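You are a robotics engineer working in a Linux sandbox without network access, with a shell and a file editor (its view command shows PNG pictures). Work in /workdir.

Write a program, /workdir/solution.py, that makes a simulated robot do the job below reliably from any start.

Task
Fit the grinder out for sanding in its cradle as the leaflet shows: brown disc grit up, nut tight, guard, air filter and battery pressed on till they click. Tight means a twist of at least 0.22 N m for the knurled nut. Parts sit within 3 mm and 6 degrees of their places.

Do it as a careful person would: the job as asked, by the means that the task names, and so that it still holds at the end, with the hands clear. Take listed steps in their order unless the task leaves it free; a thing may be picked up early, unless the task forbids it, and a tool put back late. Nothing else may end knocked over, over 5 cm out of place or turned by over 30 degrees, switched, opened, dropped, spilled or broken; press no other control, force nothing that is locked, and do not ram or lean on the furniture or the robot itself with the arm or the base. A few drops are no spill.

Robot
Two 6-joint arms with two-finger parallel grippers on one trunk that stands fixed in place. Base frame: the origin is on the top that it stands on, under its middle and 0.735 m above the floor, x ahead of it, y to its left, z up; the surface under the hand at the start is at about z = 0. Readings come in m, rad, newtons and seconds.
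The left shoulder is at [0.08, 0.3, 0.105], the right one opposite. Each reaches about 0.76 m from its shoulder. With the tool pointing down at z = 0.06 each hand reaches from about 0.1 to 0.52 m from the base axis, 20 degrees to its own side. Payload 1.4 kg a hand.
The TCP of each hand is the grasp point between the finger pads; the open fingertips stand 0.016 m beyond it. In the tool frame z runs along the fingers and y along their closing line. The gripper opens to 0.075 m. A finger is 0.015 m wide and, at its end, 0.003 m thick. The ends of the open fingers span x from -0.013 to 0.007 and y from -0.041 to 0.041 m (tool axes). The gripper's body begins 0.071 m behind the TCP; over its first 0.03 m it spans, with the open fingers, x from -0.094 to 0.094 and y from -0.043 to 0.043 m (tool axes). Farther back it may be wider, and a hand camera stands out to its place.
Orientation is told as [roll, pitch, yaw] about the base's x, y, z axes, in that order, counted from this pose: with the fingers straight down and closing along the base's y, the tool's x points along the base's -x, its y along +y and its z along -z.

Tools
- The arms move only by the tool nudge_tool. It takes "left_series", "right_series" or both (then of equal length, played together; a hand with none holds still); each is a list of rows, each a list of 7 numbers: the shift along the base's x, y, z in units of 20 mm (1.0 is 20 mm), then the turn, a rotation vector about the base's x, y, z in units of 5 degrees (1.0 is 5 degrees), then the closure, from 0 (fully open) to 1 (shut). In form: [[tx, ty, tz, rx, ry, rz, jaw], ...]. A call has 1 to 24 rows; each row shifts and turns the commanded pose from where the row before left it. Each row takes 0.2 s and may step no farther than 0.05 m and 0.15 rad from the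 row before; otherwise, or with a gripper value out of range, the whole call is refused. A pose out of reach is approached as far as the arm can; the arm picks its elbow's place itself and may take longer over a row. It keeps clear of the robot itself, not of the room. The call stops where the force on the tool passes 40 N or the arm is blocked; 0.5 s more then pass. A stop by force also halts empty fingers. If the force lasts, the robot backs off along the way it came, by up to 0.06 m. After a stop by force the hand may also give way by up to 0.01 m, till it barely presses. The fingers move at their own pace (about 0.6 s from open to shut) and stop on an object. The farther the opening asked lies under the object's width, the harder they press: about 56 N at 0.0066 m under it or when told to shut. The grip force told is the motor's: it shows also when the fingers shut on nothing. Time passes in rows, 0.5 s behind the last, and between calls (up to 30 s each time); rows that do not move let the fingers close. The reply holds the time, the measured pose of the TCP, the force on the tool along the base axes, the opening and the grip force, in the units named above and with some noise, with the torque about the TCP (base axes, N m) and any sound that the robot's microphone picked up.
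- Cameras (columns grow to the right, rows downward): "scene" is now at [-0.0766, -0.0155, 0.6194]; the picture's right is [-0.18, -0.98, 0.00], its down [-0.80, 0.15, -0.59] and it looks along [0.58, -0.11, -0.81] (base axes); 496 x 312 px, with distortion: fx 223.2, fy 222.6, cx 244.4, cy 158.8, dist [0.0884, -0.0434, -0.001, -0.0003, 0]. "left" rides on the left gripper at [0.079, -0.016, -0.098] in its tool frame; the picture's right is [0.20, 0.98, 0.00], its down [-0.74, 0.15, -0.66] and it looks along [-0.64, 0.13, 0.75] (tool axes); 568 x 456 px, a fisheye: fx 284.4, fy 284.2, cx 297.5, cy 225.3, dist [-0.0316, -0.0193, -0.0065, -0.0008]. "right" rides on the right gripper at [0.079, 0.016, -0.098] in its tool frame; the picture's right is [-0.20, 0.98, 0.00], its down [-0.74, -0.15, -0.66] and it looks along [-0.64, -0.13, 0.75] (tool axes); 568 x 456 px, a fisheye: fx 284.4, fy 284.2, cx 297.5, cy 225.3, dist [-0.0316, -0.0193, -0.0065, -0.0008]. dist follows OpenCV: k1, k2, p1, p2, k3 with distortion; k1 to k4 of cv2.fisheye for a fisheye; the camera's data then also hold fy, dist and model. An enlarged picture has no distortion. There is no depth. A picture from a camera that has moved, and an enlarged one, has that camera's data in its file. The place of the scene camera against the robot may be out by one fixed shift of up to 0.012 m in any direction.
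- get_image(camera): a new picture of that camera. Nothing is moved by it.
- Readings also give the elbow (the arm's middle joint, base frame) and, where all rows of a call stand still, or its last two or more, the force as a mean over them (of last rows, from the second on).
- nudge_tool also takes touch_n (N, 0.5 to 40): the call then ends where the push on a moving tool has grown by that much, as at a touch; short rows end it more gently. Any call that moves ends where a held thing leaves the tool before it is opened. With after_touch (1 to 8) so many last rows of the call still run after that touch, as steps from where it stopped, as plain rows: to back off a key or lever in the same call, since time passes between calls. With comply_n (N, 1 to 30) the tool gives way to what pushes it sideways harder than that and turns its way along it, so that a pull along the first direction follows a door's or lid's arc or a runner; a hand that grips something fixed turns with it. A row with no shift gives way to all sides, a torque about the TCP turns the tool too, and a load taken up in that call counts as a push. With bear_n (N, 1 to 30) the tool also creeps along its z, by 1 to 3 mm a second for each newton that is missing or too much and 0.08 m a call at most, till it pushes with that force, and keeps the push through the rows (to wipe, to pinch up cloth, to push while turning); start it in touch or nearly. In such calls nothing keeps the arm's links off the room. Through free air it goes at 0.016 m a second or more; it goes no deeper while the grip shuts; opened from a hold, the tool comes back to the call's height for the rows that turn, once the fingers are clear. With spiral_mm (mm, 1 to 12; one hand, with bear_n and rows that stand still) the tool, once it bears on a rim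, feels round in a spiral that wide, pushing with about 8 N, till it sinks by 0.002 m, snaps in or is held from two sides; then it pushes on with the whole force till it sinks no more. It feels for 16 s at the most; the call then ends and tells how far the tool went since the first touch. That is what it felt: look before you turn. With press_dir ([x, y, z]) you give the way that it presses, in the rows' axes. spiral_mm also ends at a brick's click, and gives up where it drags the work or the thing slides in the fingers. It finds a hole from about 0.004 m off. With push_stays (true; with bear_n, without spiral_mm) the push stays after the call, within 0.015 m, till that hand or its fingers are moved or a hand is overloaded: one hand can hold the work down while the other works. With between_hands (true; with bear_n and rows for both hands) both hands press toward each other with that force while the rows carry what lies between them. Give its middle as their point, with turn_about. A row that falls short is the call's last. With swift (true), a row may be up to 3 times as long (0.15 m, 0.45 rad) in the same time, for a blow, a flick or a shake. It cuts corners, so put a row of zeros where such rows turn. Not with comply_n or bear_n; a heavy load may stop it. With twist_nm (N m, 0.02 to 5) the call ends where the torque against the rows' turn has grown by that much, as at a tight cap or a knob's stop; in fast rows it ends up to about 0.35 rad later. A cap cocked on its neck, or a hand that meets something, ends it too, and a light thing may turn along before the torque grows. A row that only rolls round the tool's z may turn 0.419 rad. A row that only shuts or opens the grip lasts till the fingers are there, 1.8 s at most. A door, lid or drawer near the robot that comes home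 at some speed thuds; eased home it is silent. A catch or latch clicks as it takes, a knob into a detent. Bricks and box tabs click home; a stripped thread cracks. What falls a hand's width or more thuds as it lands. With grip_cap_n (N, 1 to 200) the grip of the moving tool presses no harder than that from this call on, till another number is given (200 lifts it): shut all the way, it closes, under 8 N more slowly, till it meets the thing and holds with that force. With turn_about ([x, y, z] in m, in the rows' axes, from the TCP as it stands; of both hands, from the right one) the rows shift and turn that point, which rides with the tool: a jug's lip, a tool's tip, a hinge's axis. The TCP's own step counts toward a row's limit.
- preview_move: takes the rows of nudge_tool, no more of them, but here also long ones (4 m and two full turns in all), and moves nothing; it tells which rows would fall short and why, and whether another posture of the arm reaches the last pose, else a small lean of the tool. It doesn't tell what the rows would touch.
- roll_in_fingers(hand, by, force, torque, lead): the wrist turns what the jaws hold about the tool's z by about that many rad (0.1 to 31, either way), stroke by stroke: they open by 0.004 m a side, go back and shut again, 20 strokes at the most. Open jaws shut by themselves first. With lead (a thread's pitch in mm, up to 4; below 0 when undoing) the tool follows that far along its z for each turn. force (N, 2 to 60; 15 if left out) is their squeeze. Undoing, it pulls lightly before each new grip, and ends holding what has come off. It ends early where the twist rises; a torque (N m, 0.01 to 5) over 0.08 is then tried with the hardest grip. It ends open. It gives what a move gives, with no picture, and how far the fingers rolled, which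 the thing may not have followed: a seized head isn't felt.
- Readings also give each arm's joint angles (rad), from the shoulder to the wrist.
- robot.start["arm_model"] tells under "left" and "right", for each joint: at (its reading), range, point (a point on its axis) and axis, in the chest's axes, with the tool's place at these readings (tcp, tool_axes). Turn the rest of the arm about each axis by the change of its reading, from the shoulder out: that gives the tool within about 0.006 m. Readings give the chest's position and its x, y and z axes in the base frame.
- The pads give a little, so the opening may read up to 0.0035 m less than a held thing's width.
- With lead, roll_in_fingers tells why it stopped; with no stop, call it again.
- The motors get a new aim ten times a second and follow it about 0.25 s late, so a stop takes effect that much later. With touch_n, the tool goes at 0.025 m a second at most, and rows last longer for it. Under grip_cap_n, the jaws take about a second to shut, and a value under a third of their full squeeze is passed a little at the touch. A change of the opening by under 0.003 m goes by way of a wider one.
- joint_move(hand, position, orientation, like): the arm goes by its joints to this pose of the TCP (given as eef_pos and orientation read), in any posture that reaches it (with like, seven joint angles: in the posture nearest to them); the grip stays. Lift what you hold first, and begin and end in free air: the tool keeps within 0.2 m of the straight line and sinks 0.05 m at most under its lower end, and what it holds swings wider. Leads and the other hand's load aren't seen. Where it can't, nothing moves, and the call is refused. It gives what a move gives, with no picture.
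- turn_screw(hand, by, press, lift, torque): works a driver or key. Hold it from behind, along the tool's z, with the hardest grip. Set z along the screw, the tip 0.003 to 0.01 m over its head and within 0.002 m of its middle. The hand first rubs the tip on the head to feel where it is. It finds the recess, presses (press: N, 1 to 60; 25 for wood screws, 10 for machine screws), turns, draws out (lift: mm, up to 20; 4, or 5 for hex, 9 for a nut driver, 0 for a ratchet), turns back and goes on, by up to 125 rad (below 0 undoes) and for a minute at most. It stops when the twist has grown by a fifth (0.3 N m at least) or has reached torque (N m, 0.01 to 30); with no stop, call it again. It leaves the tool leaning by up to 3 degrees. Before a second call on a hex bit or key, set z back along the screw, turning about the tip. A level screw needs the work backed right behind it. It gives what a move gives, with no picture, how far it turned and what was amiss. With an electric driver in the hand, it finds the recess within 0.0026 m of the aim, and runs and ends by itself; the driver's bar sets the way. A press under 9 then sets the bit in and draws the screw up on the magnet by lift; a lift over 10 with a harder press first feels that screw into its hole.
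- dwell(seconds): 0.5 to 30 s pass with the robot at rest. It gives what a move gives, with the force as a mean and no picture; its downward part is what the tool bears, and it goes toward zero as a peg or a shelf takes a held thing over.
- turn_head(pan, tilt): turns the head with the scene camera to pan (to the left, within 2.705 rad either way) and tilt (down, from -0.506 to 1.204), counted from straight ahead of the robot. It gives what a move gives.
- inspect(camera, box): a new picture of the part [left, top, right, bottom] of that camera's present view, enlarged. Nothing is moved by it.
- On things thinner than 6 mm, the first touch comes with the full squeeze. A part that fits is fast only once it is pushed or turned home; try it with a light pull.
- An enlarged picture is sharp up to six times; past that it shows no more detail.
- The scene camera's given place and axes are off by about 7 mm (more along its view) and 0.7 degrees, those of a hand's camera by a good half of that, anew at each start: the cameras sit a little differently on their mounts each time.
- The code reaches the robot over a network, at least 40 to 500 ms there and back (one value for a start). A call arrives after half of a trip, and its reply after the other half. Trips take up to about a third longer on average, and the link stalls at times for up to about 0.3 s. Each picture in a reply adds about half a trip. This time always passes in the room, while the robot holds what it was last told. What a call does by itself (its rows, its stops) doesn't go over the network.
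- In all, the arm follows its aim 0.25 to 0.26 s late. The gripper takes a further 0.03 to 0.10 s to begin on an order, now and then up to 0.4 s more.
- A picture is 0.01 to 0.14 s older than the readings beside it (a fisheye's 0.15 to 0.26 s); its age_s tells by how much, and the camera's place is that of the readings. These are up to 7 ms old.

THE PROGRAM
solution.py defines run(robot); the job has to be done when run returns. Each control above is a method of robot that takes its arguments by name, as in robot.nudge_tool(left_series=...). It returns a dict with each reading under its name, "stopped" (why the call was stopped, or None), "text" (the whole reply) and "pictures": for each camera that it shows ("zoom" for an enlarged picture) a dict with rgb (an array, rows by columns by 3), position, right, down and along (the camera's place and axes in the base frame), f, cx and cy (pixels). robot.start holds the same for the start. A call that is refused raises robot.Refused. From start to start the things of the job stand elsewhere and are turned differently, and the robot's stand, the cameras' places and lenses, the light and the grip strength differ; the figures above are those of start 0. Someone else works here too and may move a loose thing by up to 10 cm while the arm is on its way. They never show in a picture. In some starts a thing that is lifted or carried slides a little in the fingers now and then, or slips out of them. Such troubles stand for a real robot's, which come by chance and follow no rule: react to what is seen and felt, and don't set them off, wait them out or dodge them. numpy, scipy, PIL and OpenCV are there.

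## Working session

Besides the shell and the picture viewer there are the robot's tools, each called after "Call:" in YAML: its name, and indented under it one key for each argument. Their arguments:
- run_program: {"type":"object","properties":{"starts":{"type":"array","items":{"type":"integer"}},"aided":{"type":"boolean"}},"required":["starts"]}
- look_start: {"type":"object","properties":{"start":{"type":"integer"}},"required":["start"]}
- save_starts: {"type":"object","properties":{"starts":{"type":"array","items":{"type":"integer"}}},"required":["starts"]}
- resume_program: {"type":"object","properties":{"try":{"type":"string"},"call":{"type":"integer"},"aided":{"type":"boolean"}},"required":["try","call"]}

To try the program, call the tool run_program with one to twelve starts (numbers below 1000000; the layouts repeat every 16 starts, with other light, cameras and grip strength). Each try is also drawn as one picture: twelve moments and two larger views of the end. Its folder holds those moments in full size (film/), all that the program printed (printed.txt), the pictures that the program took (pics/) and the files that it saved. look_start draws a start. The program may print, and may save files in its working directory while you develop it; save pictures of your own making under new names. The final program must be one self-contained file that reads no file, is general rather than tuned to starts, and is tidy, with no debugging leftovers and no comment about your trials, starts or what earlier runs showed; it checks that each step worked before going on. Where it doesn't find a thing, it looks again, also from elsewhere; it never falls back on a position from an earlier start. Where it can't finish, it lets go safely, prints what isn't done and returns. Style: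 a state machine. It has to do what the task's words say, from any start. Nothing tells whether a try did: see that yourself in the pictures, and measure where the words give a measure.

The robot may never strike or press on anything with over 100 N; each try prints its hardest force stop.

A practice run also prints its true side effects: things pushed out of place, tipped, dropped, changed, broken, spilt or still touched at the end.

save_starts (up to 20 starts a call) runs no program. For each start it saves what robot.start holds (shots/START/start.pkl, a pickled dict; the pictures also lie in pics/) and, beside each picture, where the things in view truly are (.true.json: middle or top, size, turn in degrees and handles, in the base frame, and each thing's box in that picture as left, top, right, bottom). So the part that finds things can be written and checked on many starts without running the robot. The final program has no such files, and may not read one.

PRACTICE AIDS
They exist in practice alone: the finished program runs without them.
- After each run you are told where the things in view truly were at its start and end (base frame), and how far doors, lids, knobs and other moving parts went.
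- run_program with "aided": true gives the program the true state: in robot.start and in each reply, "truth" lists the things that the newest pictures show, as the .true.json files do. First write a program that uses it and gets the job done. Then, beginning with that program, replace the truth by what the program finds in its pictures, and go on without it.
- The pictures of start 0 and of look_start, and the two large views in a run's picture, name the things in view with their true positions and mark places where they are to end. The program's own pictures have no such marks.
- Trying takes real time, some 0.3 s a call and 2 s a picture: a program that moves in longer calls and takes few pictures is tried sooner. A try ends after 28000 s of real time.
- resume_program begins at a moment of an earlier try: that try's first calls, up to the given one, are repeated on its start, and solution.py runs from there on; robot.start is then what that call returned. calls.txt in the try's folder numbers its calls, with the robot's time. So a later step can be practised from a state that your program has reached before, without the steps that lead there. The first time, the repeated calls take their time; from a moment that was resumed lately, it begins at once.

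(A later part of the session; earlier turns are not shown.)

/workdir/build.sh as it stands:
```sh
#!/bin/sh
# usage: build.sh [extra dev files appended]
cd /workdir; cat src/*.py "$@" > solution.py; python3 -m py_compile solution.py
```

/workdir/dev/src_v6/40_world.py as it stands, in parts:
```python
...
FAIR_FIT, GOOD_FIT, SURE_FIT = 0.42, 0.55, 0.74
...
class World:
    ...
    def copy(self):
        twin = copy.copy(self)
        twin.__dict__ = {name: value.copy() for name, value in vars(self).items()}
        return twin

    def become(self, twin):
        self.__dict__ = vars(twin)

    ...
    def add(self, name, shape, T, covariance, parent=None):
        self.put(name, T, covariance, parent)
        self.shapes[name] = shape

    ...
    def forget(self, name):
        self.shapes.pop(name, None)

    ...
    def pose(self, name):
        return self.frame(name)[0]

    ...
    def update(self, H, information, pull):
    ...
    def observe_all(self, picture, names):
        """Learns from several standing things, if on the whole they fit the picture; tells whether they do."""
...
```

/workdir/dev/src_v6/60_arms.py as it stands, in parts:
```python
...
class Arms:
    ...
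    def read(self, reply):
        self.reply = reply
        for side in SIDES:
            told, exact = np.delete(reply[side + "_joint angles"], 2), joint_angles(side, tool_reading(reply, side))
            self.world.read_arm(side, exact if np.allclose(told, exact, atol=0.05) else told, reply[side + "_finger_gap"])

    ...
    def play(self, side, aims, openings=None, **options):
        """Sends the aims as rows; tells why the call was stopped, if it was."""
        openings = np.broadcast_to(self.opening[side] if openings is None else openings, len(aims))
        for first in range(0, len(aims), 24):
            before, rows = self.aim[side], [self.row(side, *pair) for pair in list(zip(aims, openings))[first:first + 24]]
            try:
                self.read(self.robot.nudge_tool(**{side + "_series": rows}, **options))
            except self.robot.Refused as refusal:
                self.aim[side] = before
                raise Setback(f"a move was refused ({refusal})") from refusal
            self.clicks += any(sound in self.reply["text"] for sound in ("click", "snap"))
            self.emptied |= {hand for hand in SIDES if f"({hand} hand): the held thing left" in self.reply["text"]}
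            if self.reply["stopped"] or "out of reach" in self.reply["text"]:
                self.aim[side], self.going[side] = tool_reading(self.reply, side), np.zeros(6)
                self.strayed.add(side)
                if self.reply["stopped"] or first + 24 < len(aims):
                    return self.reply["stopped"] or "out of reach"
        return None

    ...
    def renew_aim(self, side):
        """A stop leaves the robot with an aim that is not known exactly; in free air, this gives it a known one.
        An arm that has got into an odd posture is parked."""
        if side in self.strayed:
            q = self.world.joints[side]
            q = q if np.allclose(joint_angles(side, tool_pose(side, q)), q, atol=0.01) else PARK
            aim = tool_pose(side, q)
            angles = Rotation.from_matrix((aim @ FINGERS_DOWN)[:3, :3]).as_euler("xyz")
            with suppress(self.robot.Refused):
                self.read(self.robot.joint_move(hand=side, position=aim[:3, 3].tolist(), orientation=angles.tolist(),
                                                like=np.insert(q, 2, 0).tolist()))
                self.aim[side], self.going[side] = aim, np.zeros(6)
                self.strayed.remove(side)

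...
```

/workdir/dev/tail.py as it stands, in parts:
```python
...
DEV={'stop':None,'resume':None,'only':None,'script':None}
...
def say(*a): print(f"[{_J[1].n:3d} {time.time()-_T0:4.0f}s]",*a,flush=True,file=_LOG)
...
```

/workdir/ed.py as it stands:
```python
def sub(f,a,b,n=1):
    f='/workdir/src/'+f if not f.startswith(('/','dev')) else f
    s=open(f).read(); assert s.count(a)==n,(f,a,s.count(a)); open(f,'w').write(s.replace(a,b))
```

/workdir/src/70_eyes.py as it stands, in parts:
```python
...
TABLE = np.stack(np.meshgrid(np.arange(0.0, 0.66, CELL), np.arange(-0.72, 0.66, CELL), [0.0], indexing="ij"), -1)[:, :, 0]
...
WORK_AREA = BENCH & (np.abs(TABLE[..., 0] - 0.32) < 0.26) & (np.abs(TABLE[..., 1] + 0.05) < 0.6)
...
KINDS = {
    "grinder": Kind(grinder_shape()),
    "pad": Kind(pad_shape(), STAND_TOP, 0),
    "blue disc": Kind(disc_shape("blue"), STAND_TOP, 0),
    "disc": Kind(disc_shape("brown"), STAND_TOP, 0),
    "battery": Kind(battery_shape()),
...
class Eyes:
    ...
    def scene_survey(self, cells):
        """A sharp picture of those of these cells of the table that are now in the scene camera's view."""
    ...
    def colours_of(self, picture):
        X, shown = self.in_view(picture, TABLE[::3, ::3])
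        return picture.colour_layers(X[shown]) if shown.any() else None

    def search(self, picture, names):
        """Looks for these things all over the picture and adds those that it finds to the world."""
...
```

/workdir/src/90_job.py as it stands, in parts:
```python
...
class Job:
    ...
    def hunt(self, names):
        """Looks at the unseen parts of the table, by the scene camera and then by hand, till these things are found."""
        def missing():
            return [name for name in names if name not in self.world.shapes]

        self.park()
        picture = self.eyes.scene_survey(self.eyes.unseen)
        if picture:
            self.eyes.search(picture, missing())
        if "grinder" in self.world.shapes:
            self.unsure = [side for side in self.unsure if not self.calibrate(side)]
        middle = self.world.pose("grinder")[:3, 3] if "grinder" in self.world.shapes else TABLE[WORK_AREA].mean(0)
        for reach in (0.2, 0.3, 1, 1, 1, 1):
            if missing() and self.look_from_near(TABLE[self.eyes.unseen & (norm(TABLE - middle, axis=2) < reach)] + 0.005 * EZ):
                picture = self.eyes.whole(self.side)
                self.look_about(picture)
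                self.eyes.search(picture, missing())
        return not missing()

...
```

```bash
cd /workdir && PYTHONPATH=. python3 - <<'EOF'
from ed import sub
sub('60_arms.py','''                self.strayed.add(side)
''','''                self.strayed.update(SIDES if self.reply["stopped"] else [side])
''')
sub('60_arms.py','''"""A stop leaves the robot with an aim that is not known exactly; in free air, this gives it a known one.''','''"""A stop leaves both arms with aims that are not known exactly; in free air, this gives one of them a known aim.''')
EOF
cat src/40_world.py
```

```text
# ---------------------------------------------------------------------------------------------------------------------
# What is known about the room: a Kalman filter over the things' poses and the errors of the arms and cameras
# ---------------------------------------------------------------------------------------------------------------------

JOINT_OFFSET = np.array([19, 10, 10, 36, 26, 50]) * 1e-3
JOINT_SLACK = np.array([3.0, 2.0, 2.0, 3.5, 3.5, 3.5]) * 1e-3
FAIR_FIT, GOOD_FIT, SURE_FIT = 0.42, 0.55, 0.74


def spread(shifts, turns):
    """The covariance of a twist, from its deviations in mm and in degrees."""
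    return np.diag(np.r_[np.broadcast_to(shifts, 3) * MM, np.broadcast_to(turns, 3) * DEG] ** 2)


class World:
    """Each unknown is a pose against its parent, or a set of six joint errors. The hands are frames too."""

    def __init__(self):
        self.value, self.parent, self.slot, self.shapes = {}, {}, {}, {}
        self.covariance = np.zeros((0, 0))
        self.joints, self.gap = {}, {}
        for side in SIDES:
            self.put(side + " offset", np.zeros(6), np.diag(JOINT_OFFSET ** 2))
            self.put(side + " slack", np.zeros(6), np.diag(JOINT_SLACK ** 2))

    def copy(self):
        twin = copy.copy(self)
        twin.__dict__ = {name: value.copy() for name, value in vars(self).items()}
        return twin

    def become(self, twin):
        self.__dict__ = vars(twin)

    def put(self, name, value, covariance, parent=None):
        if name not in self.slot:
            self.slot[name] = slice(len(self.covariance), len(self.covariance) + 6)
            self.covariance = np.pad(self.covariance, (0, 6))
        k = self.slot[name]
        self.value[name], self.parent[name] = value, parent
        self.covariance[k, :] = self.covariance[:, k] = 0
        self.covariance[k, k] = covariance

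    def add(self, name, shape, T, covariance, parent=None):
        self.put(name, T, covariance, parent)
        self.shapes[name] = shape

    def put_seen(self, camera, name, shape, T):
        """Adds a thing that lies at rest where the camera shows it; its place shares the camera's error."""
        self.add(name, shape, inverse(self.eye(camera)) @ T, spread((8, 8, 20), 5), camera + " camera")
        self.attach(name, None)
        self.rest(name, T)

    def put_guessed(self, camera, name, shape, T, turns):
        """Adds a thing that may lie or lean anyhow; one picture tells little about its distance."""
        ray, about_middle = unit(carry(inverse(T), self.eye(camera)[None, :3, 3])[0] - shape.middle), adjoint(shift(*shape.middle))
        covariance = spread(3, turns) + np.pad(np.outer(ray, ray) * 0.025 ** 2, (0, 3))
        self.add(name, shape, T, about_middle @ covariance @ about_middle.T)

    def rest(self, name, T):
        """Takes in that the thing has the height and the lean of pose T."""
        now, H = self.relative(name, None)
        H = np.kron(np.eye(2), now[:3, :3]) @ H
        flat = np.diag(np.r_[0, 0, 1 / (0.2 * MM), 1 / (0.15 * DEG), 1 / (0.15 * DEG), 0] ** 2)
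        lean = np.cross(now[:3, :3] @ T[2, :3], EZ)
        self.update(H, flat, flat @ np.r_[T[:3, 3] - now[:3, 3], lean])

    def rest_if_flat(self, name):
        """The same for a thing that seems to lie with one of its sides on the table."""
        T = self.pose(name)
        up = T[:3, :3] @ T[2, :3].round()
        flat = T @ from_twist(np.r_[0, 0, 0, np.cross(up, EZ) @ T[:3, :3]])
        lowest = carry(flat, np.vstack(self.shapes[name].solids))[:, 2].min()
        if norm(up - EZ) < (0.07 if self.shapes[name].reach < 0.04 else 0.045) and lowest < 0.006:
            self.rest(name, shift(z=-lowest) @ flat)

    def placed(self, but=()):
        """The shapes and poses of the things that do not ride in a hand."""
        return [(shape, self.pose(name)) for name, shape in self.shapes.items() if name not in but and self.parent[name] not in SIDES]

    def held_by(self, side):
        return next((name for name in self.shapes if self.parent[name] == side), None)

    def forget(self, name):
        self.shapes.pop(name, None)

    def loosen(self, name, covariance):
        self.covariance[self.slot[name], self.slot[name]] += covariance

    def read_arm(self, side, joints, gap):
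        """Takes new readings; the slack in the joints is drawn anew the farther they have gone."""
        moved = np.abs(joints - self.joints.get(side, joints))
        keep, k = np.exp(-moved.sum() / 1.5 - np.minimum(moved, 0.01) * 20), self.slot[side + " slack"]
        self.value[side + " slack"] = self.value[side + " slack"] * keep
        self.covariance[k, :] *= keep[:, None]
        self.covariance[:, k] *= keep
        self.covariance[k, k] += np.diag((1 - keep ** 2) * JOINT_SLACK ** 2)
        self.joints[side], self.gap[side] = joints, gap

    def joint_error(self, side):
        return self.value[side + " offset"] + self.value[side + " slack"]

    def true_joints(self, side):
        return self.joints[side] + self.joint_error(side)

    def frame(self, name):
        """A frame's pose, and the rates of its twist about the base frame's origin by all unknowns."""
        J = np.zeros((6, len(self.covariance)))
        if name is None:
            return np.eye(4), J
        if name in SIDES:
            q = self.true_joints(name)
            J[:, self.slot[name + " offset"]] = J[:, self.slot[name + " slack"]] = joint_twists(name, q)
            return tool_pose(name, q), J
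        T, J = self.frame(self.parent[name])
        T = T @ self.value[name]
        J[:, self.slot[name]] = adjoint(T)
        return T, J

    def pose(self, name):
        return self.frame(name)[0]

    def relative(self, name, base):
        """The pose of one frame in another, and the rates of its own twist."""
        (T, J), (B, K) = self.frame(name), self.frame(base)
        return inverse(B) @ T, adjoint(inverse(T)) @ (J - K)

    def attach(self, name, parent):
        """From now on the thing moves with this parent."""
        T, H = self.relative(name, parent)
        change = np.eye(len(self.covariance))
        change[self.slot[name]] = H
        self.value[name], self.parent[name], self.covariance = T, parent, change @ self.covariance @ change.T

    def update(self, H, information, pull):
        gain = self.covariance @ H.T @ np.linalg.inv(np.eye(6) + information @ H @ self.covariance @ H.T)
        step = gain @ pull
        self.covariance -= gain @ information @ H @ self.covariance
        self.covariance = (self.covariance + self.covariance.T) / 2
        for name, k in self.slot.items():
            value = self.value[name]
            self.value[name] = value + step[k] if value.ndim == 1 else value @ from_twist(step[k])

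    def shape(self, name):
        return hand_shape(round(self.gap[name] / MM * 5) / 5) if name in SIDES else self.shapes[name]

    def balls(self, side):
        """The balls that cover an arm and its camera."""
        camera = hand_balls(side, 0)[-8:]
        return np.vstack([arm_balls(side, self.true_joints(side)), np.c_[carry(self.pose(side), camera[:, :3]), camera[:, 3]]])

    def hider(self, view, but=(), own=None):
        """A test for points in the frame of a camera at pose view: which are hidden by the things or the robot."""
        frames = [(self.shape(name), inverse(self.pose(name)) @ view)
                  for name in (*SIDES, *self.shapes) if name not in but]
        balls = np.vstack([self.balls(side) for side in SIDES if side != own])
        centres, radii = carry(inverse(view), balls[:, :3]), balls[:, 3]

        def hidden(X):
            along = unit(X) @ centres.T
            crossed = ((centres ** 2).sum(1) - along ** 2 < radii ** 2) & (along > 0) & (along < norm(X, axis=1)[:, None])
            result = crossed.any(1)
            for shape, T in frames:
                result[~result] = shape.hides(T[:3, 3], carry(T, X[~result]))
            return result

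        return hidden

    def eye(self, camera):
        return self.pose(camera + " camera")

    def fit(self, picture, name):
        T, H = self.relative(name, picture.camera + " camera")
        hidden = self.hider(self.eye(picture.camera), (name,), picture.camera)
        return fit_edges(picture, self.shape(name), T, H @ self.covariance @ H.T + spread(0.05, 0.02), hidden), H

    def take_bearings(self, picture, names, seed):
        """Where a camera's pose is vague, several things together tell it more surely than one."""
        camera, edges = picture.camera + " camera", []
        for name in names:
            T, hidden = self.relative(name, camera)[0], self.hider(self.pose(camera), (name,), picture.camera)
            u, normals, rates = picture.edges_of(self.shapes[name], T, hidden)
            edges.append((u, normals, -rates @ adjoint(inverse(T))))
        u, normals, rates = map(np.concatenate, zip(*edges))
        H = self.relative(camera, names[0])[1]
        if len(u) > 60 and pixel_spread(rates, H @ self.covariance @ H.T) > 4:
            J = np.einsum("na,nai->ni", normals, rates)
            information = 0.4 * J.T @ J / len(u)
            self.update(H, information, information @ rough_fit(picture, u, normals, rates, H @ self.covariance @ H.T, seed))

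    def observe_all(self, picture, names):
        """Learns from several standing things, if on the whole they fit the picture; tells whether they do."""
        for seed in range(3):
            twin = self.copy()
            twin.take_bearings(picture, names, seed)
            fits = [twin.observe(picture, name, GOOD_FIT) for name in names]
            if sum(fit.count for fit in fits if fit.quality >= GOOD_FIT) > 0.5 * sum(fit.count for fit in fits):
                self.become(twin)
                return True
        return False

    def observe(self, picture, name, needed=FAIR_FIT):
        """Fits one thing, or a hand's fingers, to the picture and learns from that if the fit is good enough."""
        fit, H = self.fit(picture, name)
        if fit.quality >= needed:
            self.update(H, fit.information, fit.pull)
        return fit

    def track(self, picture, name, upsets, needed=FAIR_FIT):
        """Like observe, for a thing that may have been shifted; upsets are covariances, from the least on."""
        fits = []
        for upset in upsets:
            twin = self.copy()
            twin.loosen(name, upset)
            fits.append(twin.fit(picture, name))
            if fits[0][0].quality > SURE_FIT:
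                break
        best = max(fit.quality for fit, _ in fits)
        (fit, H), upset = next(pair for pair in zip(fits, upsets) if pair[0][0].quality >= best - 0.04)
        if fit.quality >= needed:
            self.loosen(name, upset)
            self.update(H, fit.information, fit.pull)
        return fit
```

```bash
cd /workdir && cat src/70_eyes.py
```

```text
# ---------------------------------------------------------------------------------------------------------------------
# Looking
# ---------------------------------------------------------------------------------------------------------------------

CELL = 0.006
TABLE = np.stack(np.meshgrid(np.arange(0.0, 0.66, CELL), np.arange(-0.72, 0.66, CELL), [0.0], indexing="ij"), -1)[:, :, 0]
ARM_PLATES = (TABLE[..., 0] < 0.11) & (np.abs(np.abs(TABLE[..., 1]) - 0.3) < 0.11)
BENCH = ~ARM_PLATES & (TABLE[..., 0] < 0.62)
WORK_AREA = BENCH & (np.abs(TABLE[..., 0] - 0.32) < 0.26) & (np.abs(TABLE[..., 1] + 0.05) < 0.6)
STAND_TOP = 0.06
LEAFLET_WIDTH = 0.44
FAIR_GUESS, FAIR_FIND, SURE_FIND = 0.78, 0.83, 0.95
TILE = np.array([180, 113])


@dataclass
class Kind:
    shape: Shape
    level: float = 0.0
    symmetry: int = 1
    most_lean: float = 180

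    @property
    def yaws(self):
        return np.arange(0, 360 / self.symmetry, 10) * DEG if self.symmetry else np.zeros(1)

    @property
    def attitudes(self):
        """Turns that cover all the ways in which it may have come to rest after a fall."""
        if not self.symmetry:
            return np.array([turn(2, yaw) @ turn(1, lean) @ turn(2, -yaw) for lean in np.arange(0, self.most_lean + 1, 18) * DEG
                             for yaw in np.linspace(0, 2 * np.pi, 1 + int(19 * np.sin(lean)), endpoint=False)])
        ups = [up for up in lattice(*[(-1, 0, 1)] * 3) if 0 < np.abs(up).sum() < 3 and (self.symmetry == 1 or up[:2] >= (0, 0))]
        return np.array([turn(2, yaw) @ turn(1, -np.arccos(unit(up)[2])) @ turn(2, -np.arctan2(up[1], up[0]))
                         for up in ups for yaw in np.arange(0, 360, 15) * DEG])


# In the order in which they are sought: what is found masks the places that it hides. Symmetry 0 means round.
KINDS = {
    "grinder": Kind(grinder_shape()),
    "pad": Kind(pad_shape(), STAND_TOP, 0),
    "blue disc": Kind(disc_shape("blue"), STAND_TOP, 0),
    "disc": Kind(disc_shape("brown"), STAND_TOP, 0),
    "battery": Kind(battery_shape()),
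    "guard": Kind(guard_shape()),
    "filter": Kind(filter_shape(), symmetry=2),
    "nut": Kind(nut_shape(), symmetry=0),
    "flange": Kind(flange_shape(), symmetry=0, most_lean=90),
}


@dataclass
class Guess:
    """A pose that a fallen part may have, by one picture that was taken from the place eye."""
    rating: float
    pose: np.ndarray
    covariance: np.ndarray
    points: np.ndarray
    eye: np.ndarray = None

    @property
    def middle(self):
        return self.points.mean(0)


def peaks_of(share, shape):
    """The points of the table at which a share stands out, the most marked first."""
    share = share - cv2.GaussianBlur(share, (0, 0), 1.2 * min(shape.reach, 0.06) / CELL)
    peaks = np.argwhere((share == cv2.dilate(share, np.ones((7, 7)))) & (share > 0.1))
    return [TABLE[i, j] for i, j in sorted(peaks, key=lambda peak: -share[tuple(peak)])]


class Eyes:
    def __init__(self, robot, world):
        self.robot, self.world = robot, world
        self.lens, self.random = {}, np.random.default_rng(0)
        self.unseen, self.lost_at, self.refuted = WORK_AREA.copy(), {}, []

    def mount_hand_camera(self, side, reply):
        """Takes the camera's given place on the hand and corrects it by a picture of the fingers."""
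        data = reply["pictures"][side]
        self.lens[side] = Picture(side, data)
        mount = inverse(tool_reading(reply, side)) @ camera_pose(data)
        self.world.put(side + " camera", mount, spread((2.5, 2.5, 6), 0.3), side)
        self.world.observe(self.lens[side], side)

    def mount_scene_camera(self):
        self.robot.turn_head(pan=0.0, tilt=0.95)
        data = self.robot.get_image(camera="scene")["pictures"]["scene"]
        self.lens["scene"] = Picture("scene", data)
        self.world.put("scene camera", camera_pose(data), spread((6, 6, 12), 0.6))

    def whole(self, camera):
        return Picture(camera, self.robot.get_image(camera=camera)["pictures"][camera])

    def enlarged(self, camera, box):
        return Picture(camera, self.robot.inspect(camera=camera, box=[int(v) for v in box])["pictures"]["zoom"])

    def close_up(self, camera, points):
        """A picture of these points of the room, enlarged where that can be done."""
        lens, X = self.lens[camera], carry(inverse(self.world.eye(camera)), points)
        u = lens.project(X[lens.shows(X)])
        if len(u) < 0.3 * len(X):
            return self.whole(camera)
        middle, half = (u.min(0) + u.max(0)) / 2, np.ptp(u, axis=0) / 2
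        if camera == "scene":
            half = max(*((half + 5) / lens.size), 1 / 12) * lens.size
            return self.enlarged(camera, np.r_[np.maximum(middle - half, 0), np.minimum(middle + half, lens.size)])
        half = max(half.max() + 14, 48)
        corners = np.clip(middle + half * np.array(lattice((-1, 1), (-1, 1))), 0, lens.size)
        if norm(corners - lens.centre, axis=1).max() > 0.97 * lens.focal[0]:
            return self.whole(camera)
        return self.enlarged(camera, np.r_[corners[0], corners[-1]])

    def points_of(self, name):
        return carry(self.world.pose(name), self.world.shapes[name].skin)

    def share_in_view(self, camera, points, but=()):
        view = self.world.eye(camera)
        X = carry(inverse(view), points)
        return np.mean(self.lens[camera].shows(X) & ~self.world.hider(view, but, camera)(X))

    def in_view(self, picture, points, but=()):
        view = self.world.eye(picture.camera)
        X = carry(inverse(view), points.reshape(-1, 3))
        shown = picture.shows(X)
        shown[shown] = ~self.world.hider(view, but, picture.camera)(X[shown])
        if picture.camera in SIDES:
            shown &= X[:, 1] < 0.25 * X[:, 2]
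        return X.reshape(points.shape), shown.reshape(points.shape[:-1])

    def scene_survey(self, cells):
        """A sharp picture of those of these cells of the table that are now in the scene camera's view."""
        lens = self.lens["scene"]
        X, shown = self.in_view(lens, TABLE[cells])
        if shown.sum() < 60:
            return None
        u = lens.project(X[shown])
        low, high = np.maximum(u.min(0) - (15, 35), 0), np.minimum(u.max(0) + 15, lens.size)
        counts = np.maximum(1, np.ceil((high - low - 8) / (TILE - 8))).astype(int)
        corners = [np.minimum(corner, lens.size - TILE)
                   for corner in product(*(np.linspace(a, b, n) for a, b, n in zip(low, high - TILE, counts)))]
        wanted = [corner for corner in corners if ((u > corner) & (u < corner + TILE + 15)).all(1).sum() > 10]
        return Picture.joined([self.enlarged("scene", np.r_[corner, corner + TILE]) for corner in wanted or corners])

    def as_if(self, side, joints):
        """These eyes in a world in which the arm has other joint angles."""
        twin = copy.copy(self)
        twin.world = self.world.copy()
        twin.world.joints[side] = joints - self.world.joint_error(side)
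        return twin

    def viewpoints(self, planner, points, sides, former=None):
        """Sides and new arm postures from which a hand's camera shows these points, the most telling first.
        A view tells the less, the nearer its direction is to that from a former place."""
        cells, views = points[::len(points) // 200 + 1], []
        for side, target in product(sides, cells[::len(cells) // 6 + 1]):
            headings = np.arange(0, 360, 30) + self.random.uniform(0, 30)
            tools = np.array([shift(*target) @ pointing(heading * DEG, tilt * DEG) @ shift(0.02, 0, -back)
                              for heading in headings for tilt, back in ((10, 0.15), (25, 0.18), (40, 0.21))])
            Q = joint_angles(side, tools)
            Q = Q[np.abs(Q - self.world.true_joints(side)).max(1) > 0.3]
            for q in Q[planner.clearance(side, Q, FULL_GAP, planner.obstacles()) > 0.02]:
                twin = self.as_if(side, q)
                X, shown = twin.in_view(self.lens[side], cells)
                apart = 1 if former is None else norm(unit(former - target) - unit(twin.world.eye(side)[:3, 3] - target))
                views.append(((shown & self.sharp(self.lens[side], X)).mean() * min(0.3 + apart, 1), side, q))
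        return [(side, q) for share, side, q in sorted(views, key=lambda view: -view[0]) if share > 0]

    @staticmethod
    def sharp(picture, X):
        return norm(X, axis=-1) < 0.0016 * picture.focal[0]

    def colours_of(self, picture):
        X, shown = self.in_view(picture, TABLE[::3, ::3])
        return picture.colour_layers(X[shown]) if shown.any() else None

    def search(self, picture, names):
        """Looks for these things all over the picture and adds those that it finds to the world."""
        colours = self.colours_of(picture)
        if not colours:
            return
        if "leaflet" not in self.world.shapes and picture.camera == "scene":
            self.find_leaflet(picture, colours["white"])
        for name in names:
            self.find(picture, colours, name)
        self.mark_seen(picture)

    def mark_seen(self, picture):
        X, shown = self.in_view(picture, TABLE + 0.006 * EZ)
        self.unseen &= cv2.erode((shown & self.sharp(picture, X)).astype(np.uint8), np.ones((3, 3))) == 0
        self.drop_taken_cells()

    def lose(self, name):
        """The thing is not where it was thought to be: its surroundings count as unseen again."""
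        self.lost_at[name] = self.world.pose(name)[:2, 3]
        self.unseen = WORK_AREA & (norm(TABLE[..., :2] - self.lost_at[name], axis=2) < 0.13)
        self.world.forget(name)

    def refute(self, name):
        self.refuted.append((name, self.world.pose(name)))
        self.lose(name)

    def doubt(self, name, T):
        """By how much a pose is marked down for those like it that have been refuted."""
        return 0.08 * sum(name == thing and norm((T - R)[:3, 3]) < 0.025 and T[:3, 2] @ R[:3, 2] > 0.8 for thing, R in self.refuted)

    def drop_taken_cells(self):
        """No part can have its middle right next to another thing's foot."""
        for name, shape in self.world.shapes.items():
            cells = carry(inverse(self.world.pose(name)), TABLE[self.unseen] + 0.005 * EZ)
            self.unseen[self.unseen] = shape.distance(cells, 0.02) > 0.012

    def find_leaflet(self, picture, white):
        """Its foot is the near edge of the large white patches at the back of the table."""
        X, shown = self.in_view(picture, TABLE)
        mask = (picture.value_at(white, picture.project(X)) > 0.5) & shown & (TABLE[..., 0] > 0.4)
        _, labels, sizes, _ = cv2.connectedComponentsWithStats(mask.astype(np.uint8))
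        mask &= sizes[labels, cv2.CC_STAT_AREA] > 80
        columns = np.flatnonzero(mask.any(0))
        if len(columns) < 30:
            return
        edge = TABLE[mask.argmax(0)[columns], columns]
        yaw = min(np.arange(-20, 21) * DEG, key=lambda a: np.median(
            np.abs((depth := edge @ turn(2, a)[:3, 0]) - np.percentile(depth, 30))))
        depth, across = (edge @ turn(2, yaw)[:3, :2]).T
        front = np.percentile(depth, 30)
        across = across[np.abs(depth - front) < 0.03]
        foot = turn(2, yaw) @ shift(front - CELL, (across.min() + across.max()) / 2)
        width = LEAFLET_WIDTH + abs(LEAFLET_WIDTH - np.ptp(across))
        self.world.add("leaflet", leaflet_shape(width / MM + 15), foot, spread(0.1, 0.1))

    def spots(self, picture, colours, kind):
        """The places at which the thing's colour patches, at its best yaw, stand out most."""
        shares = np.ones((len(kind.yaws), *TABLE.shape[:2]), np.float32)
        patches = [(colour, points) for colour, points, facing in kind.shape.patches if facing[2] > 0 or not facing.any()]
        for (colour, points), where_hidden in zip(patches, (0, 0.25, 0.25)):
            share, heights = np.zeros_like(shares), (points[:, 2] / 0.015).round()
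            for points_there in (points[heights == height] for height in set(heights)):
                X, shown = self.in_view(picture, TABLE + (kind.level + points_there[:, 2].mean()) * EZ)
                layer = np.where(shown & BENCH, picture.value_at(colours[colour], picture.project(X)), where_hidden)
                layer = np.pad(cv2.GaussianBlur(layer, (0, 0), 0.7), 40)
                for k, yaw in enumerate(kind.yaws):
                    for i, j in 40 + (carry(turn(2, yaw), points_there)[:, :2] / CELL).round().astype(int):
                        share[k] += layer[i:i + len(TABLE), j:j + TABLE.shape[1]] / len(points)
            shares *= (share + 0.05) ** (1 / len(patches))
        return peaks_of(shares.max(0), kind.shape)[:4 if kind.symmetry else 15]

    def spots_on_plates(self, name):
        """On the grey plates under the arms no colour stands out, so all their places near a lost thing are tried."""
        spots = TABLE[::4, ::4][ARM_PLATES[::4, ::4]]
        return list(spots[norm(spots[:, :2] - self.lost_at.get(name, np.inf), axis=1) < 0.12])

    def blots(self, picture, colours, shape):
        """The points of the table behind patches of a shape's colours that no known thing accounts for."""
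        share = np.zeros(TABLE.shape[:2], np.float32)
        for colour in {patch[0] for patch in shape.patches}:
            unlike = [name for name, known in self.world.shapes.items()
                      if name != "leaflet" and all(patch[0] != colour for patch in known.patches)]
            X, shown = self.in_view(picture, TABLE, unlike)
            share = np.maximum(share, picture.value_at(colours[colour], picture.project(X)) * (shown & BENCH))
        return peaks_of(cv2.GaussianBlur(share, (0, 0), 0.35 * shape.reach / CELL), shape)[:4 if shape.reach > 0.04 else 8]

    @staticmethod
    def colour_shares(picture, colours, shape, T, hidden, steps):
        """For each colour patch that faces the camera, with the shape at pose T in its frame, and each shift: the share that shows."""
        shares = []
        for colour, patch in shape.patches_toward(inverse(T)[:3, 3]):
            patch = patch[~hidden(carry(T, patch))]
            X = carry(T, patch + steps[:, None])
            shares.append(picture.value_at(colours[colour], picture.project(X)).sum(1) / max(1, len(patch)))
        return np.array(shares or [0 * steps[:, 0]])

    def lays(self, picture, colours, shape, poses, reach):
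        """Shifts each of the poses across the table to where it best explains colours and edges; returns the best."""
        view = self.world.eye(picture.camera)
        hidden = self.world.hider(view, own=picture.camera)
        grid = np.array(lattice(*[np.linspace(-reach, reach, 15)] * 2, [0.0]))
        scores, poses = np.zeros(len(poses)), np.array(poses)
        for k, T in enumerate(poses):
            u, normals, rates = picture.edges_of(shape, inverse(view) @ T, hidden, most=120)
            if len(u) < 25:
                continue
            blur, steps = 2.5 if reach / 7 * norm(rates[:, :, :2], axis=1).mean() < 5 else 4.0, grid @ T[:3, :3]
            edges = picture.edge_match(u + np.einsum("nai,ki->kna", rates[:, :, :3], steps), normals, blur)
            shares = self.colour_shares(picture, colours, shape, inverse(view) @ T, hidden, steps)
            score = np.where(shares[0] > 0.3, edges + 0.3 * shares[0] + 0.15 * shares[1:].sum(0), 0)
            scores[k], poses[k] = score.max(), T @ shift(*steps[score.argmax()])
        alike = np.einsum("aij,bij->ab", poses[:, :3, :3], poses[:, :3, :3]) > 1 + 2 * np.cos(25 * DEG)
        peaks = (scores >= (alike * scores).max(1)) & (scores > 0.75 * scores.max())
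        return [(scores[k], poses[k]) for k in np.argsort(-scores) if peaks[k]]

    def rate(self, world, picture, colours, name):
        """Fits a thing of that world to the picture and tells how well it fits; zero if it does not."""
        shape, fit = world.shapes[name], world.observe(picture, name)
        T = world.relative(name, picture.camera + " camera")[0]
        whole = picture.edges_of(shape, T, lambda X: np.zeros(len(X), bool))[0]
        hidden = world.hider(world.eye(picture.camera), (name,), picture.camera)
        shares = self.colour_shares(picture, colours, shape, T, hidden, np.zeros((1, 3)))[:, 0]
        if fit.quality < GOOD_FIT or fit.count < max(30, 0.45 * len(whole)) or shares[0] < 0.3:
            return 0.0
        return fit.quality + 0.3 * shares.mean()

    def rate_fallen(self, world, picture, colours, name):
        """Like rate. It speaks against a pose if the part's colour goes on past its outline, if it leans or lies
        far from where the part was lost, and if it has been refuted."""
        rating = self.rate(world, picture, colours, name)
        if not rating:
            return 0.0
        shape, T, seen = world.shapes[name], world.pose(name), world.relative(name, picture.camera + " camera")[0]
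        outline = cv2.convexHull(picture.project(carry(seen, shape.skin)).astype(np.float32))[:, 0]
        colour = colours[shape.patches_toward(inverse(seen)[:3, 3])[0][0]]
        overflow = np.mean(picture.value_at(colour, 1.25 * outline - 0.25 * outline.mean(0)) ** 3)
        oddness = 0 if lean_of(T) < 12 * DEG else 0.04 if np.abs(T[2, 2 * shape.is_round:3]).max() > 0.98 else 0.07
        strayed = max(0, norm(T[:2, 3] - self.lost_at.get(name, T[:2, 3])) - 0.2)
        return rating - 0.5 * overflow - oddness - 0.25 * strayed - self.doubt(name, T)

    def on_stand(self, name):
        """The guess that the part lies on its stand, if it has one."""
        if name + " stand" not in self.world.shapes:
            return []
        T = self.world.pose(name + " stand") @ shift(z=STAND_TOP)
        return [Guess(SURE_FIND, T, spread(2, 1.5), carry(T, KINDS[name].shape.skin))]

    def has_left_stand(self, name):
        """Whether a thing that is thought to lie on its stand is seen not to."""
        for guess in self.on_stand(name):
            if name in self.world.shapes and norm((guess.pose - self.world.pose(name))[:3, 3]) < 0.01:
                fit = self.world.track(self.close_up("scene", guess.points), name, [spread(1, 2)], GOOD_FIT)
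                return fit.count > 30 and fit.quality < GOOD_FIT
        return False

    def fallen_poses(self, camera, kind, spot):
        """Sets of poses on the line of sight to a spot: on the table, and on the first thing that this line meets."""
        eye, shape = self.world.eye(camera)[:3, 3], kind.shape
        line = spot + np.outer(np.arange(0, 0.18, 0.004), (eye - spot) / eye[2])
        met = line[room_at(line, self.world.placed()) < 0, 2]
        turns = kind.attitudes @ shift(*-shape.middle)
        heights = -carry(turns, shape.skin)[..., 2].min(1)
        return [[shift(*spot + (eye - spot) / eye[2] * max(height, ground + heights.min())) @ T for T, height in zip(turns, heights)]
                for ground in {0.0, *met[met > 0.02][-1:]}]

    def guesses(self, picture, colours, name):
        kind, guesses = KINDS[name], []
        spots = self.blots(picture, colours, kind.shape) + self.spots_on_plates(name)[::3]
        lays = [lay for spot in spots for poses in self.fallen_poses(picture.camera, kind, spot)
                for lay in self.lays(picture, colours, kind.shape, poses, 0.021)[:8]]
        for _, T in sorted(lays, key=lambda lay: -lay[0])[:16]:
            world = self.world.copy()
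            for turns in (14, 6):
                world.put_guessed(picture.camera, name, kind.shape, T, turns)
                rating, T = self.rate_fallen(world, picture, colours, name), world.pose(name)
            if rating > FAIR_GUESS:
                covariance = world.covariance[world.slot[name], world.slot[name]]
                guesses.append(Guess(rating, T, covariance, carry(T, kind.shape.skin), world.eye(picture.camera)[:3, 3]))
        return sorted(guesses, key=lambda guess: -guess.rating)

    def confirm(self, picture, colours, name, guesses):
        """Adds the part to the world if one of the guesses from another picture fits this one too; tells whether one does."""
        shape, others = KINDS[name].shape, self.world.placed()
        props = np.vstack([carry(T, thing.skin) for thing, T in others])

        def rated(world, guess):
            world.add(name, shape, guess.pose, 2 * guess.covariance + spread(1, 1))
            rating, skin = self.rate_fallen(world, picture, colours, name), carry(world.pose(name), shape.skin)
            from_props = max(0, room_at(props, [(shape, world.pose(name))]).min())
            from_touch = abs(min(room_at(skin, others).min(), skin[:, 2].min(), from_props))
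            return rating - 15 * max(0, from_touch - 0.005)

        ratings = [rated(self.world.copy(), guess) for guess in guesses]
        if max(ratings, default=0) > FAIR_GUESS:
            rated(self.world, max(zip(ratings, guesses), key=lambda pair: 2 * pair[0] + pair[1].rating)[1])
            self.world.rest_if_flat(name)
        return name in self.world.shapes

    def find(self, picture, colours, name):
        world, kind, best = self.world, KINDS[name], (0.0, None)
        world.forget(name)
        for spot in self.spots(picture, colours, kind) + self.spots_on_plates(name):
            if best[0] < SURE_FIND:
                for _, T in self.lays(picture, colours, kind.shape, shift(*spot[:2], kind.level) @ turn(2, kind.yaws), 0.014)[:3]:
                    twin = world.copy()
                    twin.put_seen(picture.camera, name, kind.shape, T)
                    best = max(best, (self.rate(twin, picture, colours, name) - self.doubt(name, T), T), key=lambda pair: pair[0])
        if best[0] < FAIR_FIND:
            return
        world.put_seen(picture.camera, name, kind.shape, best[1])
        world.observe(picture, name)
        if name == "grinder":
            world.loosen(name, spread((0, 0, 0.2), (0.7, 0.2, 0)))
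            world.add("cradle", cradle_shape(), np.eye(4), spread((6, 1.5, 0.3), (0.5, 0.3, 0.6)), name)
            world.observe(picture, "cradle")
            world.attach("cradle", None)
        elif kind.level:
            world.add(name + " stand", stand_shape(), shift(z=-kind.level), spread((1, 1, 0.1), 0.1), name)
            world.attach(name + " stand", None)
```

```bash
cd /workdir && cat q.sh; cat go.py | head -60; grep -n "battery" runs/050_start37/dev.txt | head -60
```

```text
#!/bin/sh
# q.sh RUN from to: compact
/workdir/p.sh $1 ${2:-0} ${3:-9999} 300 | grep -v "track\|observe\|^Setback" | sed -e 's/ F \[.*//' -e "s/\['\([a-z]*\)'\]/\1/" -e 's/np.float64(\(0\.[0-9]\{4\}\)[0-9]*)/\1/' | awk '/== (find|approach|close_in|grasp|lift|align|insert|press|release|verify|screw)/{print $1,$2,$4,$5,$6; next} {print}' | cut -c1-${4:-135}
#!/usr/bin/env python3
"""go.py [-r run call] [-c 'python code appended'] [-f file]: builds the development solution.py"""
import sys,glob,base64,subprocess
a=sys.argv[1:]; extra=''
while a:
    if a[0]=='-r':
        d=glob.glob(f'/workdir/runs/{a[1]}*')[0]; f=f'{d}/cp/{int(a[2]):03d}.gz'; extra+=f"\nDEV['resume']={base64.b64encode(open(f,'rb').read())!r}\n"; print(d); a=a[3:]
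    elif a[0]=='-c': extra+='\n'+a[1]+'\n'; a=a[2:]
    elif a[0]=='-f': extra+='\n'+open(a[1]).read(); a=a[2:]
open('/tmp/extra.py','w').write(extra); subprocess.run('/workdir/build.sh dev/tail0.py dev/tail.py /tmp/extra.py',shell=True)
11:[ 10   18s]     observe scene battery q0.70 n256 d [-0.8 -0.5 -0.5] [-0.  -0.2 -4.3]
17:[ 12   32s]     about right True grinder:0.72/671 cradle:0.68/327 pad:0.84/125 blue disc:0.85/104 disc:0.84/77 battery:0.83/117 filter:0.83/138 flange:0.82/50 d [9.2 1.9 3.4] [-1.6 -2.   1. ]
18:[ 15   42s]     about left True grinder:0.58/458 cradle:0.68/472 pad:0.85/75 blue disc:0.87/54 disc:0.82/104 battery:0.74/90 guard:0.79/130 nut:0.78/128 flange:0.69/109 d [18.4  3.6 -0.1] [ 2.9 -1.2  5.7]
22:[ 18   55s]     about right True grinder:0.70/315 battery:0.76/249 guard:0.84/209 d [-3.2  1.7  3.8] [0.1 0.5 0.5]
45:[ 47  129s]     about right True grinder:0.66/507 cradle:0.73/296 disc:0.69/41 battery:0.77/209 nut:0.85/19 flange:0.79/112 d [-2.5 -0.9  0.7] [-1.1 -0.   0.2]
46:[ 49  140s]     about right True grinder:0.61/610 cradle:0.69/424 disc:0.25/19 battery:0.60/154 nut:0.83/49 flange:0.76/111 d [ 0.3 -0.9  1.3] [-0.5  0.3  0. ]
48:[ 53  162s]     about left True grinder:0.63/109 battery:0.82/154 d [ 2.8  0.6 -0.9] [0.3 0.2 0.3]
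49:[ 57  180s]     about right True grinder:0.59/274 battery:0.17/222 d [-0.2  0.3 -0.1] [-0.3 -0.2  0.3]
57:[ 74  260s]     about right True grinder:0.64/516 cradle:0.55/296 disc:0.66/40 battery:0.20/206 flange:0.60/112 d [-1.5 -0.5  0.1] [-0.6 -0.2 -0.1]
58:[ 77  291s]     about left True grinder:0.74/243 battery:0.16/86 d [-0.4  0.1 -0.5] [ 0.   0.3 -0.2]
62:[ 91  347s]     about right True grinder:0.74/456 cradle:0.73/281 pad:0.85/130 blue disc:0.78/82 battery:0.11/122 filter:0.79/141 flange:0.69/108 d [-0.4  0.7  0. ] [ 0.2 -0.2 -0.2]
71:[109  411s]     about right False grinder:0.52/559 cradle:0.58/409 battery:0.28/249 flange:0.70/48 d [0. 0. 0.] [0. 0. 0.]
133:[155  534s]     about right True grinder:0.76/297 cradle:0.72/487 pad:0.82/107 blue disc:0.52/22 disc:0.77/80 battery:0.21/124 filter:0.77/121 nut:0.78/72 flange:0.74/108 d [-1.4 -2.   0.1] [-0.   0.  -0.6]
```

```bash
cd /workdir && cat > /tmp/ab.py <<'EOF'
import glob,re,collections
rows=[]
for f in sorted(glob.glob('/workdir/runs/0[345]*/dev.txt')):
    run=f.split('/')[-2]
    for l in open(f):
        m=re.match(r'\[\s*(\d+)\s+\d+s\]\s+about (\w+) True (.*) d \[',l)
        if not m: continue
        for n,q,c in re.findall(r'((?:blue )?\w+):([\d.]+)/(\d+)',m.group(3)):
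            rows.append((run,int(m.group(1)),n,float(q),int(c)))
print(len(rows))
bad=collections.defaultdict(list)
for r in rows:
    if r[2] in('battery','guard','filter','nut','flange') and r[3]<0.42 and r[4]>40: bad[r[0],r[2]].append((r[1],r[3],r[4]))
for k,v in bad.items(): print(k,v[:7])
EOF
python3 /tmp/ab.py | cut -c1-170 | head -120
```

```text
15257
('036_start46', 'flange') [(58, 0.12, 106)]
('036_start46', 'filter') [(185, 0.38, 133)]
('037_start55', 'flange') [(81, 0.12, 105), (96, 0.28, 98)]
('037_start59', 'filter') [(70, 0.12, 142), (341, 0.11, 114)]
('037_start62', 'flange') [(71, 0.11, 106)]
('037_start64', 'nut') [(174, 0.11, 120)]
('038_start78', 'flange') [(37, 0.22, 107)]
('038_start87', 'flange') [(33, 0.28, 108)]
('039_start107', 'filter') [(38, 0.21, 135), (42, 0.06, 81), (95, 0.11, 141), (133, 0.15, 133), (136, 0.11, 130), (195, 0.2, 145), (199, 0.23, 106)]
('039_start107', 'flange') [(38, 0.25, 110)]
('039_start112', 'filter') [(345, 0.05, 59)]
('039_start112', 'nut') [(508, 0.29, 121), (593, 0.3, 121), (609, 0.32, 120)]
('039_start114', 'filter') [(150, 0.27, 63)]
('039_start116', 'flange') [(106, 0.29, 67)]
('042_start133', 'guard') [(18, 0.17, 208)]
('042_start135', 'guard') [(60, 0.16, 193)]
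('042_start142', 'flange') [(37, 0.21, 108)]
('042_start142', 'filter') [(165, 0.18, 111)]
('042_start144', 'filter') [(162, 0.13, 90)]
('043_start147', 'flange') [(37, 0.11, 106)]
('044_start158', 'flange') [(41, 0.12, 108)]
('044_start163', 'flange') [(106, 0.2, 109)]
('045_start167', 'flange') [(35, 0.16, 107)]
('045_start174', 'filter') [(26, 0.23, 139)]
('045_start174', 'flange') [(46, 0.15, 108)]
('045_start175', 'filter') [(16, 0.26, 139), (26, 0.19, 132), (28, 0.3, 61), (97, 0.36, 143), (121, 0.31, 143), (181, 0.3, 143)]
('046_start1', 'filter') [(357, 0.38, 124), (383, 0.41, 127), (398, 0.28, 126), (431, 0.33, 125), (447, 0.21, 128), (464, 0.35, 125), (477, 0.28, 127)]
('046_start12', 'guard') [(537, 0.19, 154), (610, 0.39, 195)]
('046_start12', 'filter') [(597, 0.34, 141), (628, 0.34, 141)]
('046_start15', 'nut') [(543, 0.26, 108), (568, 0.22, 111), (570, 0.19, 97), (585, 0.17, 108), (600, 0.16, 102), (611, 0.24, 96), (635, 0.18, 115)]
('046_start3', 'guard') [(376, 0.17, 59)]
('048_start183', 'flange') [(36, 0.22, 107)]
('048_start190', 'flange') [(32, 0.1, 108)]
('048_start190', 'guard') [(61, 0.31, 214)]
('050_start195', 'flange') [(35, 0.08, 106)]
('050_start206', 'flange') [(38, 0.16, 108)]
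('050_start37', 'battery') [(57, 0.17, 222), (74, 0.2, 206), (77, 0.16, 86), (91, 0.11, 122), (155, 0.21, 124)]
('050_start37', 'filter') [(213, 0.32, 134), (224, 0.2, 142), (228, 0.19, 104), (236, 0.2, 98), (249, 0.28, 136), (252, 0.25, 107), (255, 0.19, 136)]
```

```bash
cd /workdir && grep -n "observe_all" -A8 dev/tail.py | head -40; grep -n "observe_all\|look_about" src/*.py
```

```text
97:_oa=World.observe_all
98:def _observe_all(W,pic,names):
99-    c=pic.camera+' camera'; before=W.eye(pic.camera); r=_oa(W,pic,names); d=to_twist(inverse(before)@W.eye(pic.camera))
100-    if W is _J[0].world:
101-        qs=[W.copy().fit(pic,n)[0] for n in names]; say(f"    about {pic.camera} {r}",' '.join(f"{n}:{q.quality:.2f}/{q.count}" for n,q in zip(names,qs)),'d',d[:3]*1000,d[3:]/DEG)
102-        for n,q in zip(names,qs): _overlay(W,pic,n,q.quality)
103-    return r
104:World.observe_all=_observe_all
105-# forced drops: DEV['drop']={part: rows after the grasp}
106-_play1=Arms.play
107-def _play(s,side,aims,openings=None,**o):
108-    J=_J[0]; D=DEV.get('drop') or {}
109-    if J.to_do and J.name in D and J.holder==side and len(aims)>1 and 'fell' not in o:
110-        k=D[J.name]
111-        if k>=len(aims): D[J.name]-=len(aims)
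112-        else:
src/40_world.py:190:    def observe_all(self, picture, names):
src/90_job.py:109:    def look_about(self, picture):
src/90_job.py:114:        return bool(names) and self.world.observe_all(picture, names)
src/90_job.py:120:        return any(self.look_from_near(top, [side]) and self.look_about(self.eyes.whole(side)) for _ in range(3))
src/90_job.py:137:                self.look_about(picture)
src/90_job.py:161:            self.look_about(picture)
src/90_job.py:257:            if not self.look_about(self.eyes.whole(camera)):
src/90_job.py:398:        self.look_about(picture)
```

```bash
cd /workdir && PYTHONPATH=. python3 - <<'EOF'
from ed import sub
sub('40_world.py','''FAIR_FIT, GOOD_FIT, SURE_FIT = 0.42, 0.55, 0.74''','''POOR_FIT, FAIR_FIT, GOOD_FIT, SURE_FIT = 0.34, 0.42, 0.55, 0.74''')
sub('40_world.py','''        """Learns from several standing things, if on the whole they fit the picture; tells whether they do."""''',
'''        """Learns from several standing things and returns their fits, if on the whole they fit the picture."""''')
sub('40_world.py','''                self.become(twin)
                return True
        return False

    def observe(''','''                self.become(twin)
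                return fits
        return []

    def observe(''')
sub('90_job.py','''        return bool(names) and self.world.observe_all(picture, names)
''','''        fits = names and self.world.observe_all(picture, names)
        for name, fit in zip(names, fits):
            if name in self.to_do and name != self.name and not KINDS[name].level and fit.count > 50 and fit.quality < POOR_FIT:
                self.eyes.find_anew(picture, name)
        return bool(fits)
''')
sub('70_eyes.py','''    def lose(self, name):
        """The thing is not where it was thought to be: its surroundings count as unseen again."""
        self.lost_at[name] = self.world.pose(name)[:2, 3]
        self.unseen = WORK_AREA & (norm(TABLE[..., :2] - self.lost_at[name], axis=2) < 0.13)
        self.world.forget(name)
''','''    def surroundings(self, name):
        return WORK_AREA & (norm(TABLE[..., :2] - self.world.pose(name)[:2, 3], axis=2) < 0.13)

    def lose(self, name):
        """The thing is not where it was thought to be: its surroundings count as unseen again."""
        self.lost_at[name], self.unseen = self.world.pose(name)[:2, 3], self.surroundings(name)
        self.world.forget(name)

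    def find_anew(self, picture, name):
        """Seeks a thing that does not fit a picture, in that one and by the scene camera; unless found, it keeps its place."""
        before, cells = self.world.copy(), self.surroundings(name)
        self.world.forget(name)
        self.search(picture, [name])
        if name not in self.world.shapes:
            self.search(self.scene_survey(cells), [name])
        if name not in self.world.shapes:
            self.world.become(before)
''')
sub('70_eyes.py','''        colours = self.colours_of(picture)
        if not colours:
            return
        if "leaflet"''','''        colours = picture and self.colours_of(picture)
        if not colours:
            return
        if "leaflet"''')
sub('90_job.py','''        picture = self.eyes.scene_survey(self.eyes.unseen)
        if picture:
            self.eyes.search(picture, missing())
''','''        self.eyes.search(self.eyes.scene_survey(self.eyes.unseen), missing())
''')
EOF
grep -n "mark_seen" src/*.py
```

```text
src/70_eyes.py:187:        self.mark_seen(picture)
src/70_eyes.py:189:    def mark_seen(self, picture):
src/90_job.py:154:                eyes.mark_seen(picture)
```

```bash
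cd /workdir && PYTHONPATH=. python3 - <<'EOF'
from ed import sub
sub('70_eyes.py','''        before, cells = self.world.copy(), self.surroundings(name)
        self.world.forget(name)
''','''        before, unseen, cells = self.world.copy(), self.unseen.copy(), self.surroundings(name)
        self.world.forget(name)
''')
sub('70_eyes.py','''            self.world.become(before)
''','''            self.world.become(before)
        self.unseen = unseen
''')
EOF
sed -i 's/say(f"    about {pic.camera} {r}"/say(f"    about {pic.camera} {bool(r)}"/' dev/tail.py
cat >> dev/tail.py <<'EOF'
_fa=Eyes.find_anew
def _find_anew(E,pic,name):
    b=E.world.pose(name)[:3,3].copy(); _fa(E,pic,name); say(f"    find_anew {name}",b*1000,'->',E.world.pose(name)[:3,3]*1000)
Eyes.find_anew=_find_anew
EOF
tail -30 dev/tail.py | head -40; ./go.py -c "DEV['cap']=3600"; python3 -c "import ast;ast.parse(open('/workdir/solution.py').read())"
```

```text
    return r
World.observe_all=_observe_all
# forced drops: DEV['drop']={part: rows after the grasp}
_play1=Arms.play
def _play(s,side,aims,openings=None,**o):
    J=_J[0]; D=DEV.get('drop') or {}
    if J.to_do and J.name in D and J.holder==side and len(aims)>1 and 'fell' not in o:
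        k=D[J.name]
        if k>=len(aims): D[J.name]-=len(aims)
        else:
            del D[J.name]; aims=list(aims)[:k+2]; wide=min(J.world.gap[side]+0.03,FULL_GAP)
            _play1(s,side,aims,[0.0]*(len(aims)-2)+[wide]*2); _play1(s,side,[s.aim[side]]*3,FULL_GAP); _play1(s,side,[s.aim[side]],0.0)
            s.emptied.add(side); say('DROPPED',J.name,J.world.pose(side)[:3,3]*1000); return 'the held thing left the tool'
    return _play1(s,side,aims,openings,**o)
Arms.play=_play
def random_drops(J,parts,low=7,high=26):
    r=np.random.default_rng(int(J.arms.robot.start['pictures']['scene']['rgb'].sum())); DEV['drop']={p:int(r.integers(low,high)) for p in parts}; say('drops',DEV['drop'])
_f0=Arms.follow
def _follow(s,side,points,pace=BRISK,*a,**k):
    try: return _f0(s,side,points,pace,*a,**k)
    finally:
        if np.isfinite(points).all():
            m=norm((s.world.pose(side)-tool_pose(side,np.array(points)[-1]))[:3,3])*1000
            if m>10: say(f"  MISS {m:.0f} pace {pace} free {k.get('free',True)} held {s.world.held_by(side)} F {norm(s.reply[side+'_force']):.0f}")
Arms.follow=_follow
_wrap(Job,'is_threaded',lambda s,a,k,r: say('  threaded',r))
_fa=Eyes.find_anew
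def _find_anew(E,pic,name):
    b=E.world.pose(name)[:3,3].copy(); _fa(E,pic,name); say(f"    find_anew {name}",b*1000,'->',E.world.pose(name)[:3,3]*1000)
Eyes.find_anew=_find_anew
```

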